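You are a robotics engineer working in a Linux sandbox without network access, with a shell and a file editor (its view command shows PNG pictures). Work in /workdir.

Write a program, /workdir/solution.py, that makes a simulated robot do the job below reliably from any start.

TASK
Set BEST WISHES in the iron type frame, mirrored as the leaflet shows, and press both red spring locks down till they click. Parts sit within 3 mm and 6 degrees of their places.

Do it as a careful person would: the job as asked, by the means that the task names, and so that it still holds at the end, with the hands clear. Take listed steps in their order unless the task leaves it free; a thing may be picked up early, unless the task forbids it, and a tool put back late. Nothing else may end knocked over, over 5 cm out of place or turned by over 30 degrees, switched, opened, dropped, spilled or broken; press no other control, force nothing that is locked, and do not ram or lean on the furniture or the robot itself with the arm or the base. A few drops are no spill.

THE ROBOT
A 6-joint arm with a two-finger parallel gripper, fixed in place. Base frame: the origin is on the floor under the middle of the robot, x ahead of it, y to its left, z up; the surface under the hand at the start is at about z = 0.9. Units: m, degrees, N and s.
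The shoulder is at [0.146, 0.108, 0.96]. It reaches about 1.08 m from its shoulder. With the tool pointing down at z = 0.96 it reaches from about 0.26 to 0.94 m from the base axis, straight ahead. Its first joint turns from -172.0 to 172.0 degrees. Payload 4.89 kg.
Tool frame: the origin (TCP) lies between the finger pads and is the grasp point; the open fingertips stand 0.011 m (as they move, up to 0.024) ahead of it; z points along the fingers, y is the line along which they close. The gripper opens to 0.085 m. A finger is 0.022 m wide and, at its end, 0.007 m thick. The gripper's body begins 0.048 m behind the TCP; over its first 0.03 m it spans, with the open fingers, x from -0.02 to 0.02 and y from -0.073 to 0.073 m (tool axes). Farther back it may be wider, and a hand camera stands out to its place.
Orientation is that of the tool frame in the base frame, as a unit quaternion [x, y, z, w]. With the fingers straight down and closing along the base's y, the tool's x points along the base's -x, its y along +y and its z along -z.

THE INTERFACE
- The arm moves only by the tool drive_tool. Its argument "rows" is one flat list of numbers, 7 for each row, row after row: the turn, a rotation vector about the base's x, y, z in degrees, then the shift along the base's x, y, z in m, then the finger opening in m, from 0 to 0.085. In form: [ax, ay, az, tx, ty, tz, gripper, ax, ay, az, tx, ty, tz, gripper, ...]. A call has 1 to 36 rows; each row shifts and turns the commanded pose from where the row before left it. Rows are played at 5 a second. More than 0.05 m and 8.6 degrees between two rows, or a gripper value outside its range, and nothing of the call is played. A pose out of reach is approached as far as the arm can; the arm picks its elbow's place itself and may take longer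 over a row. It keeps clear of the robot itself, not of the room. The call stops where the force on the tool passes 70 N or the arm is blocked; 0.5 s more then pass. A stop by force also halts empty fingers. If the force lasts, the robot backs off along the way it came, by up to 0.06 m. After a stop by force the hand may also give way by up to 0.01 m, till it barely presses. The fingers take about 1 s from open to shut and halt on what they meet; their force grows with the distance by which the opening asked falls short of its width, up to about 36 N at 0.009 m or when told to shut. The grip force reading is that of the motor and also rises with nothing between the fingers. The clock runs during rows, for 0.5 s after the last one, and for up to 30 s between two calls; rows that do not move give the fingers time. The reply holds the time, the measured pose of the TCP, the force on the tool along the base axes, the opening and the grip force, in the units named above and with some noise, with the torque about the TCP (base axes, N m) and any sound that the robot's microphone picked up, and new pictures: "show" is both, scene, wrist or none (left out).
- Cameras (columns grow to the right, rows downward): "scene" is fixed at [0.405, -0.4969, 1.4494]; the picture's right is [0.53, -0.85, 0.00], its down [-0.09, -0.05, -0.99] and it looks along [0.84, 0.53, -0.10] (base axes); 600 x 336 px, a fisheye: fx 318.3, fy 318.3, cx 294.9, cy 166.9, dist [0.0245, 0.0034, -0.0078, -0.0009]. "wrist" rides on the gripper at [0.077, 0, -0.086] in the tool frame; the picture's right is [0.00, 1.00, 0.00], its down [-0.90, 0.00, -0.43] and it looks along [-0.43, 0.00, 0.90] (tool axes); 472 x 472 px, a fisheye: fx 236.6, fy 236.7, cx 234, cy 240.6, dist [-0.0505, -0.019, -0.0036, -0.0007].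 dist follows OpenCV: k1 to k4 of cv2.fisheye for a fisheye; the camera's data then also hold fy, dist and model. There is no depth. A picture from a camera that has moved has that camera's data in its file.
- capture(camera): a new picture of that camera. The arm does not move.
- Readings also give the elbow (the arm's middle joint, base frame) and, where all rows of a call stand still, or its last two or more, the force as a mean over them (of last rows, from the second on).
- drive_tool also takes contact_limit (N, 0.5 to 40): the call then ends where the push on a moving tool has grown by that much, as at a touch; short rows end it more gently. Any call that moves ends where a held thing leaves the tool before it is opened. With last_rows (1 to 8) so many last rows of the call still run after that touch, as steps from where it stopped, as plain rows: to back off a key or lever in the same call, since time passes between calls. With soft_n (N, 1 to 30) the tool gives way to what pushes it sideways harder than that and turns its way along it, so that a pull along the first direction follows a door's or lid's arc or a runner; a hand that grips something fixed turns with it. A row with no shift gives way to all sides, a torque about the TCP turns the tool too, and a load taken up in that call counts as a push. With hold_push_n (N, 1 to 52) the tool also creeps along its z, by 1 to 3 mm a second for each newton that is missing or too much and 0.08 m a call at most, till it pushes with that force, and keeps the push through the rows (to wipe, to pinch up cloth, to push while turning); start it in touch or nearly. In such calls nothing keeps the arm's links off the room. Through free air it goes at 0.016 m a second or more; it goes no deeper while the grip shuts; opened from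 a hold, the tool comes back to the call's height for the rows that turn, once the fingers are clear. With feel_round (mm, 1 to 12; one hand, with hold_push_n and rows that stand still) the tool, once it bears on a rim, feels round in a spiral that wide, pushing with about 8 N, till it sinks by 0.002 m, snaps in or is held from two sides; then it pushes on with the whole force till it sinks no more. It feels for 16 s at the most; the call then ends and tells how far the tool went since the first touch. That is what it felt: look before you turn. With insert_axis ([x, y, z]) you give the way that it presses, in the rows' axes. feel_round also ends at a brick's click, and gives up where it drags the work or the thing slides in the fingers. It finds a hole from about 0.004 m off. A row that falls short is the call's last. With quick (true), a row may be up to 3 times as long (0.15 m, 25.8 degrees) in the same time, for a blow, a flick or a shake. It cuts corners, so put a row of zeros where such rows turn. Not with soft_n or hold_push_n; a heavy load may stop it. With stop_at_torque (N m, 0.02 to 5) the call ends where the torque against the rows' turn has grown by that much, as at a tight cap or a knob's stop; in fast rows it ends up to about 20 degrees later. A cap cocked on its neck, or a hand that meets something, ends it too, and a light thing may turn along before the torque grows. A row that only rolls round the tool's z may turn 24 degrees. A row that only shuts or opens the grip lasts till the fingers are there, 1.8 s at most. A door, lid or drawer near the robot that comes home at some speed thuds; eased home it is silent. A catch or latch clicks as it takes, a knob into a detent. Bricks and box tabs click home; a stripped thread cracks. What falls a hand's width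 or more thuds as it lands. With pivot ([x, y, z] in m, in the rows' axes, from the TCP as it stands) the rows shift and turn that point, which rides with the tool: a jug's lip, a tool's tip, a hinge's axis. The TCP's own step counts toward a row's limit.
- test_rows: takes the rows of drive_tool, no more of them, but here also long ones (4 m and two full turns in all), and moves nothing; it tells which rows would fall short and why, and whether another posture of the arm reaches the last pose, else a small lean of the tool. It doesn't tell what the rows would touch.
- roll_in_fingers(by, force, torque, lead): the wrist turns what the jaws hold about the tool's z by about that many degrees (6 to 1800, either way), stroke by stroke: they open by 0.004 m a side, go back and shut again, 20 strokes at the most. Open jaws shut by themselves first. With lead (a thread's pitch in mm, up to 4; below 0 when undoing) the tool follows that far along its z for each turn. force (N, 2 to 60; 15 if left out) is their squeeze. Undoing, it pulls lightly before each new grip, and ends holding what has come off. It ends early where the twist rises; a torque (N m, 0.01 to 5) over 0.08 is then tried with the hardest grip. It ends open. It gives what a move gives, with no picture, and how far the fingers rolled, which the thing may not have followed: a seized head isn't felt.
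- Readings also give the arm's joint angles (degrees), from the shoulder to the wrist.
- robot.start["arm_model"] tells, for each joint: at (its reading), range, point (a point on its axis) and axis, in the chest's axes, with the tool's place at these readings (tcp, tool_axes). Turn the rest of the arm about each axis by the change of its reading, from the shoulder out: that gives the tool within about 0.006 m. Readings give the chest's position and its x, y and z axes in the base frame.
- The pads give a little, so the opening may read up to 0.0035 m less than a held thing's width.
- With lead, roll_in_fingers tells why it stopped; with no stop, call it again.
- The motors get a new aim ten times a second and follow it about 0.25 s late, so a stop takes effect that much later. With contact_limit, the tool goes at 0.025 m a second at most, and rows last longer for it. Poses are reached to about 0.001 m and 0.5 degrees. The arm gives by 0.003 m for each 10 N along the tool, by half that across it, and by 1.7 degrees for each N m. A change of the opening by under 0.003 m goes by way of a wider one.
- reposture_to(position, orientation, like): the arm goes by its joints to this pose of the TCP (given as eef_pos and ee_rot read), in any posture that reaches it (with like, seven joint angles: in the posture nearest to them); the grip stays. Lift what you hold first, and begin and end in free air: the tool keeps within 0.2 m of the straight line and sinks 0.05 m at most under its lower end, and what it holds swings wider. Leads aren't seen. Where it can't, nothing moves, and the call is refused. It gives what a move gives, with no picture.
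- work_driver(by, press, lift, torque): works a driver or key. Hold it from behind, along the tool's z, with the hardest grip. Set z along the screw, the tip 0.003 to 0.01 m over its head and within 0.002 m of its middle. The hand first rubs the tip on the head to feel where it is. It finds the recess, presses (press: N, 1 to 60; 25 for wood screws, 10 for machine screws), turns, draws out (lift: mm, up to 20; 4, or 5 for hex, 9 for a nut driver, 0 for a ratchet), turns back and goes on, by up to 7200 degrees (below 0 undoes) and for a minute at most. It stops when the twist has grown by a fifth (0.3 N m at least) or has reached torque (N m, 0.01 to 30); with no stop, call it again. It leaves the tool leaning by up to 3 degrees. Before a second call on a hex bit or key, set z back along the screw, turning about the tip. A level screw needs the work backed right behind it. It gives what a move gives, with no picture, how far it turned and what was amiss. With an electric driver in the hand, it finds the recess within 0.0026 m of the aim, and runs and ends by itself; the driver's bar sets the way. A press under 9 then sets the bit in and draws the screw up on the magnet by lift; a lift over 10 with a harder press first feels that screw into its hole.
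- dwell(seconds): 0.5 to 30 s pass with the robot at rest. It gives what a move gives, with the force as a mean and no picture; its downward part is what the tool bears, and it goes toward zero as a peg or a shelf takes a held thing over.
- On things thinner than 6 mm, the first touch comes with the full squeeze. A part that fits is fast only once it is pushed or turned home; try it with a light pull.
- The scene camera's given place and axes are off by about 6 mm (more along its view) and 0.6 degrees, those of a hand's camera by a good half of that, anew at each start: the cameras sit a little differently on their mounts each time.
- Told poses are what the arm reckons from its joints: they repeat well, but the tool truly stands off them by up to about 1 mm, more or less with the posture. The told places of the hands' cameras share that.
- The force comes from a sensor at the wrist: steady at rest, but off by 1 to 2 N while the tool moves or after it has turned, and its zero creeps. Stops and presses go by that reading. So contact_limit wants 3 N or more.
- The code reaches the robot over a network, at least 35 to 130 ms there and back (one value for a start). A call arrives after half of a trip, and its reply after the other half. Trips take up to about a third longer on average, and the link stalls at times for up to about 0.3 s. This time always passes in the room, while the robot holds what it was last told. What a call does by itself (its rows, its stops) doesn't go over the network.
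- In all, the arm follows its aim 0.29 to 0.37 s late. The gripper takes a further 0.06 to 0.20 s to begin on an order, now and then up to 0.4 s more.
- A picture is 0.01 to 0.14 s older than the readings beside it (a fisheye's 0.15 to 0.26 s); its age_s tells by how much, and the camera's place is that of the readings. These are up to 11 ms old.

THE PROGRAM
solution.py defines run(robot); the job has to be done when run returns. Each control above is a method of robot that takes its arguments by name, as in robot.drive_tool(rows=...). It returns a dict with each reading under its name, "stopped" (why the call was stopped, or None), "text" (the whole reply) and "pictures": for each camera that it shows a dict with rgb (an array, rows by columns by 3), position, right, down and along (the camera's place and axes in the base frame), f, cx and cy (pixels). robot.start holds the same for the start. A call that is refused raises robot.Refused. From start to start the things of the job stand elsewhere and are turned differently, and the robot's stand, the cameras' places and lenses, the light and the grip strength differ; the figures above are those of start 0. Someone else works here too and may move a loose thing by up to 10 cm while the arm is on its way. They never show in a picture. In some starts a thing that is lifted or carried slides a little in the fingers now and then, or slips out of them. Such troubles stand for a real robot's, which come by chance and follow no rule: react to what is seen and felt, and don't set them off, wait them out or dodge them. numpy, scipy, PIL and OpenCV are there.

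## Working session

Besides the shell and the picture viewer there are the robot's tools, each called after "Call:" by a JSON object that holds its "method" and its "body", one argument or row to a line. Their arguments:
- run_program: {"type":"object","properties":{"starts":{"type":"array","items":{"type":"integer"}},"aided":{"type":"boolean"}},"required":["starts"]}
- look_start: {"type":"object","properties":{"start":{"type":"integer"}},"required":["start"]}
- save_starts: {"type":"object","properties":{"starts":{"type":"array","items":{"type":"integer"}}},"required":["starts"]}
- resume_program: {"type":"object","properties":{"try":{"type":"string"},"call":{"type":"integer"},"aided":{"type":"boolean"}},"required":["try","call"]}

Start 0 reads:
time: 0.0
eef_pos: [0.5235, -0.2005, 1.1837]
ee_rot: [0.0, 1.0, 0.0, 0.0]
contact_force: [0.0, 0.0, 0.0]
ft_torque: [0.0, 0.0, 0.0]
grip_width: 0.0853
finger_force: 0.1
joint angles: [-38.8, -0.4, 0.0, 84.4, 84.0, 90.0, -38.8]
elbow: [0.0618, 0.007, 1.3851]
chest position: [0.0, -0.0002, 0.9601]
chest axes: [[1.0, 0.0, 0.0], [0.0, 1.0, 0.0], [0.0, 0.0, 1.0]]
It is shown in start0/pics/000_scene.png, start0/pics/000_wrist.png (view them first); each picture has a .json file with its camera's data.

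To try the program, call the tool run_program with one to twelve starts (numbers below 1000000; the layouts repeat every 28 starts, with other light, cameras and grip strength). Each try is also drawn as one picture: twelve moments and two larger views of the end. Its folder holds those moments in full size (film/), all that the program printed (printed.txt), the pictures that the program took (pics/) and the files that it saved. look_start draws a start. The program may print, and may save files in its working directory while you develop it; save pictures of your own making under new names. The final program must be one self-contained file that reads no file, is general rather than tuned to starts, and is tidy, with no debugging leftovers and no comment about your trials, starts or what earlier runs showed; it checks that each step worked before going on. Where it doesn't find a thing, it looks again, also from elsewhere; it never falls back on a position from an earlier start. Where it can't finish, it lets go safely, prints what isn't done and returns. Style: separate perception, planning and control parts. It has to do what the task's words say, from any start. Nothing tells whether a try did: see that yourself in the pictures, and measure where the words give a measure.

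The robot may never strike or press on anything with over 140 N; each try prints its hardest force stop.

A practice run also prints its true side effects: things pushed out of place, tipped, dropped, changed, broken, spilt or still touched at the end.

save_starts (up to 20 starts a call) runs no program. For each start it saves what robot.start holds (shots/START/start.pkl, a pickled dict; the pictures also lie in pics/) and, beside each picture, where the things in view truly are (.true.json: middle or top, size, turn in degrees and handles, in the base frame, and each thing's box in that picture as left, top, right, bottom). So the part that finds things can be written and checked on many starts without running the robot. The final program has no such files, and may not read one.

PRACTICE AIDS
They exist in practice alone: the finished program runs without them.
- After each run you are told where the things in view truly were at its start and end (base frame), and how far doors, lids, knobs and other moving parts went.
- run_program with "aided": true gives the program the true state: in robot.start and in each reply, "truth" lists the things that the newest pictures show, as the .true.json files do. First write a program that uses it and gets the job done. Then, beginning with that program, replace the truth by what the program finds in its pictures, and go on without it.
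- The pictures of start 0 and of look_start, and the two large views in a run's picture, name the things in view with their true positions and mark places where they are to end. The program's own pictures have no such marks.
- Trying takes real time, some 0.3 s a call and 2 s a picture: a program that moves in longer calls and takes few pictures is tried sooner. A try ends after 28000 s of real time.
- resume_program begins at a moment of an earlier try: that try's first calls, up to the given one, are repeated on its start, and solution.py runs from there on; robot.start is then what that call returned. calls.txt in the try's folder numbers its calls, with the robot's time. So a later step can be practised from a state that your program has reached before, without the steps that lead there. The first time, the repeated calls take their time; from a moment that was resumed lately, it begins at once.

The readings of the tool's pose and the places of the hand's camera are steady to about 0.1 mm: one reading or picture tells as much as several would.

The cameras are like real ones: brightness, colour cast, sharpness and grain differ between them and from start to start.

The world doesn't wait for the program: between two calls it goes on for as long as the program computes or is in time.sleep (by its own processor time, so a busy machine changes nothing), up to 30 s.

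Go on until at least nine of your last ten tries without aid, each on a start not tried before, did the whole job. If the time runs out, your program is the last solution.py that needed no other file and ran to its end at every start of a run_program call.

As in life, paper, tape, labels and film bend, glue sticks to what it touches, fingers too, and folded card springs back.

```bash
cd /workdir; ls -laR . | head -50; cat start0/pics/*.json; nproc; free -g; python3 -c "import numpy, scipy, cv2, PIL, sys; print(sys.version, numpy.__version__, scipy.__version__, cv2.__version__, PIL.__version__)"; pip list 2>/dev/null
```

```text
.:
total 16
drwxr-xr-x  4 agent agent 4096 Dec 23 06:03 .
drwxr-xr-x 22 root  root  4096 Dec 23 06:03 ..
drwxr-xr-x  2 agent agent 4096 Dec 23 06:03 pics
drwxr-xr-x  3 agent agent 4096 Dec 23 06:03 start0

./pics:
total 8
drwxr-xr-x 2 agent agent 4096 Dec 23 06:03 .
drwxr-xr-x 4 agent agent 4096 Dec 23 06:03 ..

./start0:
total 12
drwxr-xr-x 3 agent agent 4096 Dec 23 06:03 .
drwxr-xr-x 4 agent agent 4096 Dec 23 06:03 ..
drwxr-xr-x 2 agent agent 4096 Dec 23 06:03 pics

./start0/pics:
total 556
drwxr-xr-x 2 agent agent   4096 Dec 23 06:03 .
drwxr-xr-x 3 agent agent   4096 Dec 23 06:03 ..
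-rw-r--r-- 1 agent agent    274 Jan  1  1970 000_scene.json
-rw-r--r-- 1 agent agent 228779 Jan  1  1970 000_scene.png
-rw-r--r-- 1 agent agent    276 Jan  1  1970 000_wrist.json
-rw-r--r-- 1 agent agent 322109 Jan  1  1970 000_wrist.png
{"position": [0.405, -0.4969, 1.4494], "right": [0.5309, -0.8474, 0.0], "down": [-0.0869, -0.0545, -0.9947], "along": [0.843, 0.5281, -0.1026], "f": 318.3, "cx": 294.9, "cy": 166.9, "fy": 318.3, "dist": [0.0245, 0.0034, -0.0078, -0.0009], "model": "fisheye", "age_s": 0.226}{"position": [0.4466, -0.2009, 1.2694], "right": [-0.0007, 1.0, -0.0012], "down": [0.9023, 0.0012, 0.4312], "along": [0.4312, -0.0008, -0.9023], "f": 236.6, "cx": 234.0, "cy": 240.6, "fy": 236.7, "dist": [-0.0505, -0.019, -0.0036, -0.0007], "model": "fisheye", "age_s": 0.224}2
               total        used        free      shared  buff/cache   available
Mem:               3           0           3           0           0           3
Swap:              0           0           0
3.13.15 (main, Aug  5 2026, 12:25:43) [GCC 15.3.0] 2.3.5 1.16.1 4.12.0 12.3.0
```

View /workdir/start0/pics/000_scene.png

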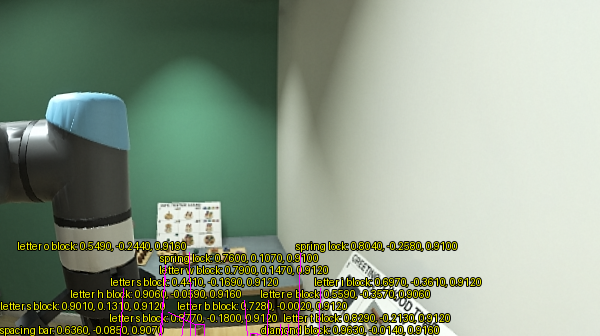

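View /workdir/start0/pics/000_wrist.png

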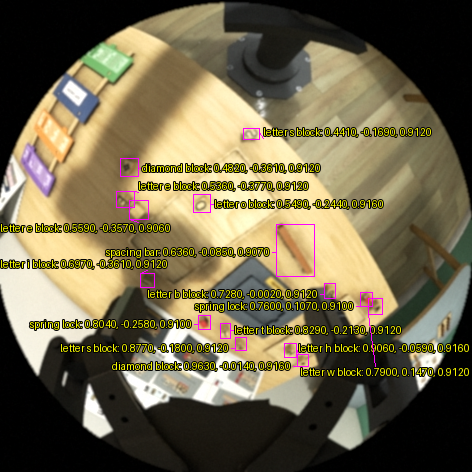

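Call:
{"method": "save_starts", "body": {
  "starts": [0,1,2,3,4,5,6,7,8,9,10,11,12,13,14,15,16,17,18,19]
}}

```text
shots/0: start.pkl, pics/000_scene.true.json, pics/000_wrist.true.json
shots/1: start.pkl, pics/000_scene.true.json, pics/000_wrist.true.json
shots/2: start.pkl, pics/000_scene.true.json, pics/000_wrist.true.json
shots/3: start.pkl, pics/000_scene.true.json, pics/000_wrist.true.json
shots/4: start.pkl, pics/000_scene.true.json, pics/000_wrist.true.json
shots/5: start.pkl, pics/000_scene.true.json, pics/000_wrist.true.json
shots/6: start.pkl, pics/000_scene.true.json, pics/000_wrist.true.json
shots/7: start.pkl, pics/000_scene.true.json, pics/000_wrist.true.json
shots/8: start.pkl, pics/000_scene.true.json, pics/000_wrist.true.json
shots/9: start.pkl, pics/000_scene.true.json, pics/000_wrist.true.json
shots/10: start.pkl, pics/000_scene.true.json, pics/000_wrist.true.json
shots/11: start.pkl, pics/000_scene.true.json, pics/000_wrist.true.json
shots/12: start.pkl, pics/000_scene.true.json, pics/000_wrist.true.json
shots/13: start.pkl, pics/000_scene.true.json, pics/000_wrist.true.json
shots/14: start.pkl, pics/000_scene.true.json, pics/000_wrist.true.json
shots/15: start.pkl, pics/000_scene.true.json, pics/000_wrist.true.json
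shots/16: start.pkl, pics/000_scene.true.json, pics/000_wrist.true.json
shots/17: start.pkl, pics/000_scene.true.json, pics/000_wrist.true.json
shots/18: start.pkl, pics/000_scene.true.json, pics/000_wrist.true.json
shots/19: start.pkl, pics/000_scene.true.json, pics/000_wrist.true.json
```

Call:
{"method": "look_start", "body": {
  "start": 1
}}

```text
time: 0.0
eef_pos: [0.4462, 0.0811, 1.2115]
ee_rot: [0.0, 1.0, 0.0, 0.001]
contact_force: [0.0, 0.0, 0.0]
ft_torque: [0.0, 0.0, 0.0]
grip_width: 0.0851
finger_force: 0.1
joint angles: [-8.0, -15.3, 0.0, 93.1, 77.9, 90.0, -8.0]
elbow: [-0.05, 0.023, 1.3701]
chest position: [-0.0002, -0.0, 0.96]
chest axes: [[1.0, 0.0004, 0.0], [-0.0004, 1.0, 0.0], [0.0, 0.0, 1.0]]
pictures: runs/002_start1/pics/000_scene.png, runs/002_start1/pics/000_wrist.png
```

```bash
cd /workdir; ls -R shots/0 runs; cat shots/0/pics/000_wrist.true.json; echo; cat shots/0/pics/000_scene.true.json | head -c 1500; python3 -c "
import pickle
s=pickle.load(open('shots/0/start.pkl','rb'))
for k,v in s.items():
    if k=='pictures':
        for c,p in v.items(): print(c,{a:(b if a!='rgb' else b.shape) for a,b in p.items()})
    else: print(k,v)
"
```

```text
runs:
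002_start1

runs/002_start1:
pics

runs/002_start1/pics:
000_scene.json
000_scene.png
000_wrist.json
000_wrist.png

shots/0:
pics
start.pkl

shots/0/pics:
000_scene.json
000_scene.png
000_scene.true.json
000_wrist.json
000_wrist.png
000_wrist.true.json
{"time_s": 0.0, "things": [{"name": "spacing bar", "centre": [0.636, -0.085, 0.907], "size": [0.112, 0.012, 0.015], "yaw": -144.0, "tilt": 0, "foot_top_z": [0.9, 0.915], "box": [276, 224, 314, 276]}, {"name": "diamond block", "centre": [0.963, -0.014, 0.916], "size": [0.015, 0.021, 0.023], "yaw": 128.0, "tilt": 0, "foot_top_z": [0.904, 0.927], "box": [297, 354, 308, 366]}, {"name": "letter t block", "centre": [0.829, -0.213, 0.912], "size": [0.014, 0.021, 0.023], "yaw": 101.0, "tilt": 0, "foot_top_z": [0.9, 0.923], "box": [220, 323, 230, 338]}, {"name": "letter s block", "centre": [0.877, -0.18, 0.912], "size": [0.014, 0.021, 0.023], "yaw": 128.0, "tilt": 0, "foot_top_z": [0.9, 0.923], "box": [235, 337, 246, 350]}, {"name": "letter e block", "centre": [0.536, -0.377, 0.912], "size": [0.013, 0.021, 0.023], "yaw": 140.0, "tilt": 0, "foot_top_z": [0.9, 0.923], "box": [116, 191, 134, 207]}, {"name": "letter b block", "centre": [0.728, -0.002, 0.912], "size": [0.015, 0.021, 0.023], "yaw": 77.0, "tilt": 0, "foot_top_z": [0.9, 0.923], "box": [324, 283, 335, 298]}, {"name": "diamond block", "centre": [0.482, -0.361, 0.912], "size": [0.015, 0.021, 0.023], "yaw": 60.0, "tilt": 0, "foot_top_z": [0.9, 0.923], "box": [120, 158, 138, 176]}, {"name": "letter s block", "centre": [0.901, 0.131, 0.912], "size": [0.014, 0.021, 0.023], "yaw": -94.0, "tilt": 0, "foot_top_z": [0.9, 0.923]}, {"name": "letter e block", "centre": [0.559, -0.357, 0.906], "size": [0.013, 0.021, 0.023], "yaw": -140.0, "tilt": 90, "foot_top_z": [0.9, 0.913], "box": [129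, 200, 148, 219]}, {"name": "letter h block", "centre": [0.906, -0.059, 0.916], "size": [0.016, 0.021, 0.023], "yaw": -129.0, "tilt": 0, "foot_top_z": [0.904, 0.927], "box": [284, 343, 296, 357]}, {"name": "letter s block", "centre": [0.441, -0.169, 0.912], "size": [0.014, 0.021, 0.023], "yaw": -171.0, "tilt": 0, "foot_top_z": [0.9, 0.923], "box": [243, 128, 259, 139]}, {"name": "letter i block", "centre": [0.697, -0.361, 0.912], "size": [0.008, 0.021, 0.023], "yaw": -32.0, "tilt": 0, "foot_top_z": [0.9, 0.923], "box": [140, 273, 154, 287]}, {"name": "letter w block", "centre": [0.79, 0.147, 0.912], "size": [0.022, 0.021, 0.023], "yaw": -140.0, "tilt": 0, "foot_top_z": [0.9, 0.923], "box": [368, 298, 382, 314]}, {"name": "spring lock", "centre": [0.76, 0.107, 0.91], "size": [0.014, 0.021, 0.021], "yaw": -55.0, "tilt": 0, "foot_top_z": [0.9, 0.921], "box": [360, 292, 372, 306]}, {"name": "spring lock", "centre": [0.804, -0.258, 0.91], "size": [0.014, 0.021, 0.021], "yaw": 115.0, "tilt": 0, "foot_top_z": [0.9, 0.921], "box": [198, 315, 210, 329]}, {"name": "letter o block", "centre": [0.549, -0.244, 0.916], "size": [0.016, 0.021, 0.023], "yaw": -148.0, "tilt": 0, "foot_top_z": [0.904, 0.927], "box": [193, 194, 210, 212]}]}
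{"time_s": 0.0, "things": [{"name": "spacing bar", "centre": [0.636, -0.085, 0.907], "size": [0.112, 0.012, 0.015], "yaw": -144.0, "tilt": 0, "foot_top_z": [0.9, 0.915], "box": [155, 398, 197, 453]}, {"name": "diamond block", "centre": [0.963, -0.014, 0.916], "size": [0.015, 0.021, 0.023], "yaw": 128.0, "tilt": 0, "foot_top_z": [0.904, 0.927], "box": [250, 333, 257, 344]}, {"name": "letter t block", "centre": [0.829, -0.213, 0.912], "size": [0.014, 0.021, 0.023], "yaw": 101.0, "tilt": 0, "foot_top_z": [0.9, 0.923], "box": [283, 393, 294, 407]}, {"name": "letter s block", "centre": [0.877, -0.18, 0.912], "size": [0.014, 0.021, 0.023], "yaw": 128.0, "tilt": 0, "foot_top_z": [0.9, 0.923], "box": [284, 375, 291, 388]}, {"name": "letter e block", "centre": [0.536, -0.377, 0.912], "size": [0.013, 0.021, 0.023], "yaw": 140.0, "tilt": 0, "foot_top_z": [0.9, 0.923]}, {"name": "letter b block", "centre": [0.728, -0.002, 0.912], "size": [0.015, 0.021, 0.023], "yaw": 77.0, "tilt": 0, "foot_top_z": [0.9, 0.923], "box": [177, 375, 191, 391]}, {"name": "diamond block", "centre": [0.482, -0.361, 0.912], "size": [0.015, 0.021, 0.023], "yaw": 60.0, "tilt": 0, "foot_top_z": [0.9, 0.923]}, {"name": "letter s block", "centre": [0.901, 0.131, 0.912], "size": [0.014, 0.021, 0.023], "yaw": -94.0, "tilt": 0, "foot_top_z": [0.9, 0.923], "box": [195, 324, 204, 337]}, {"name": "letter e block", "centre": [0.559, -0.357, 0.906], "size": [0.013, 0.021, 0.023], "yaw": -140.0, "tilt": 90, "foot_top_z": [0.9stopped None
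text time: 0.0
eef_pos: [0.5235, -0.2005, 1.1837]
ee_rot: [0.0, 1.0, 0.0, 0.0]
contact_force: [0.0, 0.0, 0.0]
ft_torque: [0.0, 0.0, 0.0]
grip_width: 0.0853
finger_force: 0.1
joint angles: [-38.8, -0.4, 0.0, 84.4, 84.0, 90.0, -38.8]
elbow: [0.0618, 0.007, 1.3851]
chest position: [0.0, -0.0002, 0.9601]
chest axes: [[1.0, 0.0, 0.0], [0.0, 1.0, 0.0], [0.0, 0.0, 1.0]]
time 0.0
eef_pos [0.5235, -0.2005, 1.1837]
ee_rot [0.0, 1.0, 0.0, 0.0]
contact_force [0.0, 0.0, 0.0]
ft_torque [0.0, 0.0, 0.0]
grip_width 0.0853
finger_force 0.1
joint angles [-38.8, -0.4, 0.0, 84.4, 84.0, 90.0, -38.8]
elbow [0.0618, 0.007, 1.3851]
chest position [0.0, -0.0002, 0.9601]
chest axes [[1.0, 0.0, 0.0], [0.0, 1.0, 0.0], [0.0, 0.0, 1.0]]
scene {'position': array([ 0.405 , -0.4969,  1.4494]), 'right': array([ 0.5309, -0.8474,  0.    ]), 'down': array([-0.0869, -0.0545, -0.9947]), 'along': array([ 0.843 ,  0.5281, -0.1026]), 'f': 318.3, 'cx': 294.9, 'cy': 166.9, 'fy': 318.3, 'dist': array([ 0.0245,  0.0034, -0.0078, -0.0009]), 'model': 'fisheye', 'age_s': 0.226, 'rgb': (336, 600, 3)}
wrist {'position': array([ 0.4466, -0.2009,  1.2694]), 'right': array([-7.0e-04,  1.0e+00, -1.2e-03]), 'down': array([0.9023, 0.0012, 0.4312]), 'along': array([ 4.312e-01, -8.000e-04, -9.023e-01]), 'f': 236.6, 'cx': 234.0, 'cy': 240.6, 'fy': 236.7, 'dist': array([-0.0505, -0.019 , -0.0036, -0.0007]), 'model': 'fisheye', 'age_s': 0.224, 'rgb': (472, 472, 3)}
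arm_model {'at': [-38.78, -0.37, 0.0, 84.38, 83.97, 89.99, -38.77], 'range': [[-170.0, 170.0], [-95.0, 112.0], [0.0, 0.0], [2.0, 164.0], [-66.0, 273.0], [-170.0, 170.0], [-175.0, 175.0]], 'point': [[0.06, 0.0, 0.0], [0.1464, 0.1076, 0.0], [0.1464, 0.1076, 0.0], [0.0622, 0.0072, 0.425], [0.3662, -0.237, 0.4659], [0.4457, -0.138, 0.4659], [0.5236, -0.2006, 0.3658]], 'axis': [[0.0, 0.0, 1.0], [0.6263, 0.7796, 0.0], [0.0, 0.0, 0.0], [0.6263, 0.7796, 0.0], [-0.6263, -0.7796, 0.0], [-0.7796, 0.6263, 0.0007], [-0.0005, 0.0005, -1.0]], 'slides': [False, False, False, False, False, False, False], 'tcp': [0.5235, -0.2005, 0.2238], 'tool_axes': [[-1.0, 0.0001, 0.0005], [0.0001, 1.0, 0.0005], [-0.0005, 0.0005, -1.0]]}
```

View /workdir/runs/002_start1/pics/000_wrist.png

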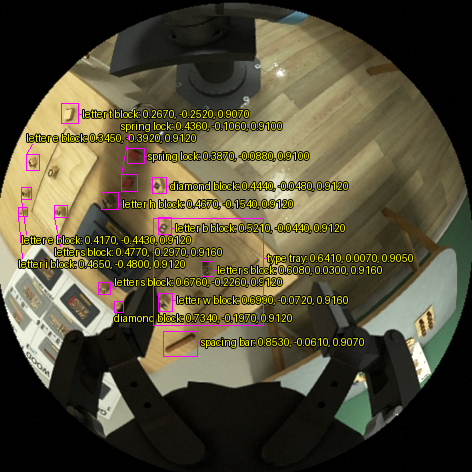

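View /workdir/runs/002_start1/pics/000_scene.png

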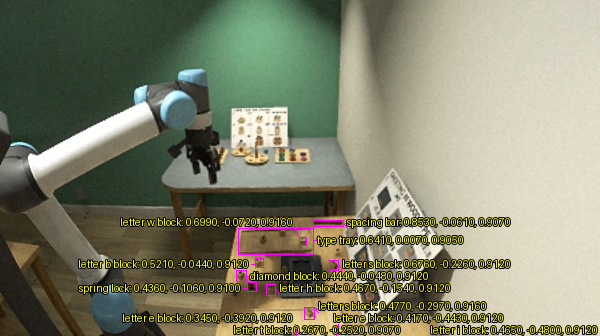

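```bash
cd /workdir; mkdir -p tools v; cat > tools/mont.py <<'E'
import pickle, numpy as np, cv2
W=[];S=[]
for i in range(20):
    s=pickle.load(open(f'shots/{i}/start.pkl','rb'))
    w=s['pictures']['wrist']; c=s['pictures']['scene']
    print(i,s['eef_pos'],s['ee_rot'],w['rgb'].shape,round(w['f'],1),w['cx'],w['cy'],w.get('model'),w.get('dist'),w['position'],c['rgb'].shape,c['position'],c['along'],s['chest position'],s['joint angles'])
    W.append(cv2.resize(w['rgb'],(472,472)));S.append(cv2.resize(c['rgb'],(600,336)))
for k in range(0,20,12):
    ims=W[k:k+12]
    while len(ims)<12: ims.append(np.zeros_like(W[0]))
    cv2.imwrite(f'v/w{k}.png',np.vstack([np.hstack(ims[r*4:r*4+4]) for r in range(3)])[...,::-1])
    ims=S[k:k+12]
    while len(ims)<12: ims.append(np.zeros_like(S[0]))
    cv2.imwrite(f'v/s{k}.png',np.vstack([np.hstack(ims[r*3:r*3+3]) for r in range(4)])[...,::-1])
E
python3 tools/mont.py
```

```text
0 [0.5235, -0.2005, 1.1837] [0.0, 1.0, 0.0, 0.0] (472, 472, 3) 236.6 234.0 240.6 fisheye [-0.0505 -0.019  -0.0036 -0.0007] [ 0.4466 -0.2009  1.2694] (336, 600, 3) [ 0.405  -0.4969  1.4494] [ 0.843   0.5281 -0.1026] [0.0, -0.0002, 0.9601] [-38.8, -0.4, 0.0, 84.4, 84.0, 90.0, -38.8]
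1 [0.4462, 0.0811, 1.2115] [0.0, 1.0, 0.0, 0.001] (472, 472, 3) 236.6 234.0 240.6 fisheye [-0.0505 -0.019  -0.0036 -0.0007] [0.3689 0.0814 1.2968] (336, 600, 3) [ 0.0538 -0.6463  1.6074] [ 0.6559  0.6195 -0.4312] [-0.0002, -0.0, 0.96] [-8.0, -15.3, 0.0, 93.1, 77.9, 90.0, -8.0]
2 [0.4538, -0.1382, 1.2425] [0.0, 1.0, 0.0, 0.0] (472, 472, 3) 236.6 234.0 240.6 fisheye [-0.0505 -0.019  -0.0036 -0.0007] [ 0.3771 -0.1389  1.3283] (336, 600, 3) [0.0502 0.4948 1.4472] [ 0.0352 -0.8831 -0.4679] [0.0, -0.0002, 0.9599] [-38.1, -11.1, 0.0, 85.2, 74.1, 90.0, -38.1]
3 [0.5066, -0.1909, 1.1792] [-0.001, 1.0, 0.0, 0.0] (472, 472, 3) 236.6 234.0 240.6 fisheye [-0.0505 -0.019  -0.0036 -0.0007] [ 0.4296 -0.1907  1.2649] (336, 600, 3) [ 0.4051 -0.6488  1.4474] [ 0.87    0.2079 -0.4471] [0.0001, 0.0001, 0.96] [-39.2, -3.1, 0.0, 87.7, 84.6, 90.0, -39.2]
4 [0.4828, -0.2844, 1.1713] [0.0, 1.0, 0.0, 0.0] (472, 472, 3) 236.6 234.0 240.6 fisheye [-0.0505 -0.019  -0.0036 -0.0007] [ 0.4064 -0.2848  1.257 ] (336, 600, 3) [0.2243 0.4989 1.6061] [ 0.7286 -0.191  -0.6578] [-0.0, 0.0, 0.9598] [-49.2, 0.1, 0.0, 85.7, 85.8, 90.0, -49.1]
5 [0.4669, 0.1953, 1.1571] [0.0, 1.0, 0.0, 0.0] (472, 472, 3) 236.6 234.0 240.6 fisheye [-0.0505 -0.019  -0.0036 -0.0007] [0.3902 0.1951 1.2427] (336, 600, 3) [ 0.0553 -0.6505  1.6075] [ 0.8985 -0.0941 -0.4287] [-0.0001, -0.0001, 0.9599] [8.4, -8.2, 0.0, 95.5, 87.4, 90.0, 8.4]
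6 [0.3707, -0.3009, 1.23] [-0.001, 1.0, 0.001, -0.001] (472, 472, 3) 236.6 234.0 240.6 fisheye [-0.0505 -0.019  -0.0036 -0.0007] [ 0.2937 -0.3009  1.3156] (336, 600, 3) [0.4008 0.6451 1.4469] [ 0.1394 -0.8388 -0.5263] [-0.0001, 0.0001, 0.9599] [-62.2, -9.4, 0.0, 85.7, 76.2, 90.0, -62.3]
7 [0.4551, -0.1347, 1.2337] [-0.001, 1.0, 0.0, 0.0] (472, 472, 3) 236.6 234.0 240.6 fisheye [-0.0505 -0.019  -0.0036 -0.0007] [ 0.3776 -0.1348  1.3192] (336, 600, 3) [ 0.403  -0.4951  1.449 ] [ 0.5085  0.8438 -0.1714] [0.0001, -0.0, 0.9602] [-37.6, -11.4, 0.0, 86.8, 75.4, 90.0, -37.6]
8 [0.5153, -0.1922, 1.1489] [0.0, 1.0, 0.0, 0.0] (472, 472, 3) 236.6 234.0 240.6 fisheye [-0.0505 -0.019  -0.0036 -0.0007] [ 0.4393 -0.1921  1.2346] (336, 600, 3) [ 0.2187 -0.4964  1.4455] [-0.2241  0.6146 -0.7563] [0.0, -0.0, 0.96] [-38.6, -2.2, 0.0, 91.3, 89.1, 90.0, -38.6]
9 [0.5227, 0.2024, 1.1802] [0.0, 1.0, 0.0, 0.0] (472, 472, 3) 236.6 234.0 240.6 fisheye [-0.0505 -0.019  -0.0036 -0.0007] [0.4464 0.2022 1.266 ] (336, 600, 3) [0.0549 0.5019 1.4474] [ 0.8359  0.3268 -0.441 ] [0.0001, -0.0, 0.9602] [8.2, -0.5, 0.0, 85.0, 84.6, 90.0, 8.2]
10 [0.4082, -0.3551, 1.1428] [-0.001, 1.0, 0.0, 0.0] (472, 472, 3) 236.6 234.0 240.6 fisheye [-0.0505 -0.019  -0.0036 -0.0007] [ 0.3298 -0.3549  1.2278] (336, 600, 3) [0.3977 0.6454 1.6072] [-0.3917 -0.7869 -0.4768] [0.0001, 0.0001, 0.9599] [-61.2, -1.7, 0.0, 91.7, 90.0, 90.0, -61.3]
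11 [0.4239, -0.3462, 1.1787] [-0.003, 1.0, -0.001, 0.0] (472, 472, 3) 236.6 234.0 240.6 fisheye [-0.0505 -0.019  -0.0036 -0.0007] [ 0.3459 -0.3463  1.2641] (336, 600, 3) [ 0.0537 -0.4955  1.4499] [ 0.6206  0.7839 -0.0206] [0.0001, 0.0001, 0.96] [-59.1, -0.9, 0.0, 85.7, 84.9, 90.0, -59.3]
12 [0.4508, 0.2936, 1.1819] [0.0, 1.0, 0.0, 0.001] (472, 472, 3) 236.6 234.0 240.6 fisheye [-0.0505 -0.019  -0.0036 -0.0007] [0.3735 0.2934 1.2671] (336, 600, 3) [ 0.3991 -0.4947  1.6077] [-0.142   0.9101 -0.3894] [-0.0002, -0.0001, 0.9599] [21.0, -2.7, 0.0, 87.0, 84.4, 90.0, 21.0]
13 [0.2566, -0.4988, 1.1921] [0.0, 1.0, 0.0, 0.0] (472, 472, 3) 236.6 234.0 240.6 fisheye [-0.0505 -0.019  -0.0036 -0.0007] [ 0.1793 -0.4991  1.2777] (336, 600, 3) [ 0.3984 -0.4988  1.6045] [-0.2703  0.2112 -0.9393] [-0.0001, -0.0001, 0.9601] [-83.0, 4.1, 0.0, 78.5, 82.7, 90.0, -83.0]
14 [0.5588, -0.0344, 1.1936] [-0.001, 1.0, 0.0, -0.001] (472, 472, 3) 236.6 234.0 240.6 fisheye [-0.0505 -0.019  -0.0036 -0.0007] [ 0.4826 -0.0344  1.2795] (336, 600, 3) [0.2218 0.6457 1.4464] [ 0.3088 -0.7328 -0.6063] [0.0001, -0.0001, 0.9599] [-19.5, -0.9, 0.0, 83.4, 82.5, 90.0, -19.6]
15 [0.517, -0.2357, 1.1992] [-0.001, 1.0, 0.0, -0.001] (472, 472, 3) 236.6 234.0 240.6 fisheye [-0.0505 -0.019  -0.0036 -0.0007] [ 0.4407 -0.2354  1.2852] (336, 600, 3) [ 0.3988 -0.6452  1.6068] [-0.208   0.81   -0.5483] [-0.0002, 0.0, 0.96] [-42.4, 1.2, 0.0, 80.6, 81.7, 90.1, -42.4]
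16 [0.5465, -0.0429, 1.1783] [0.0, 1.0, 0.0, 0.0] (472, 472, 3) 236.6 234.0 240.6 fisheye [-0.0505 -0.019  -0.0036 -0.0007] [ 0.4697 -0.0427  1.2641] (336, 600, 3) [ 0.4005 -0.6443  1.4484] [ 0.0806  0.9593 -0.2705] [-0.0002, -0.0002, 0.96] [-21.0, -2.8, 0.0, 87.6, 84.8, 90.0, -21.0]
17 [0.5392, -0.1521, 1.146] [0.001, 1.0, 0.001, 0.001] (472, 472, 3) 236.6 234.0 240.6 fisheye [-0.0505 -0.019  -0.0036 -0.0007] [ 0.4623 -0.1532  1.2315] (336, 600, 3) [ 0.2253 -0.6487  1.4478] [ 0.9021  0.2157 -0.3736] [0.0, -0.0001, 0.9601] [-33.2, -1.0, 0.0, 90.5, 89.6, 89.9, -33.1]
18 [0.5942, -0.0326, 1.1855] [0.0, 1.0, 0.0, 0.0] (472, 472, 3) 236.6 234.0 240.6 fisheye [-0.0505 -0.019  -0.0036 -0.0007] [ 0.5171 -0.033   1.2712] (336, 600, 3) [0.2256 0.4983 1.4504] [ 0.9522 -0.2942  0.082 ] [0.0001, -0.0, 0.96] [-18.0, 3.9, 0.0, 79.7, 83.6, 90.0, -18.0]
19 [0.4737, -0.0165, 1.246] [-0.001, 1.0, -0.001, 0.001] (472, 472, 3) 236.6 234.0 240.6 fisheye [-0.0505 -0.019  -0.0036 -0.0007] [ 0.3974 -0.0169  1.3316] (336, 600, 3) [ 0.4036 -0.4964  1.6072] [ 0.6114  0.6286 -0.4806] [-0.0001, -0.0002, 0.96] [-21.1, -11.5, 0.0, 84.9, 73.6, 90.1, -21.2]
```

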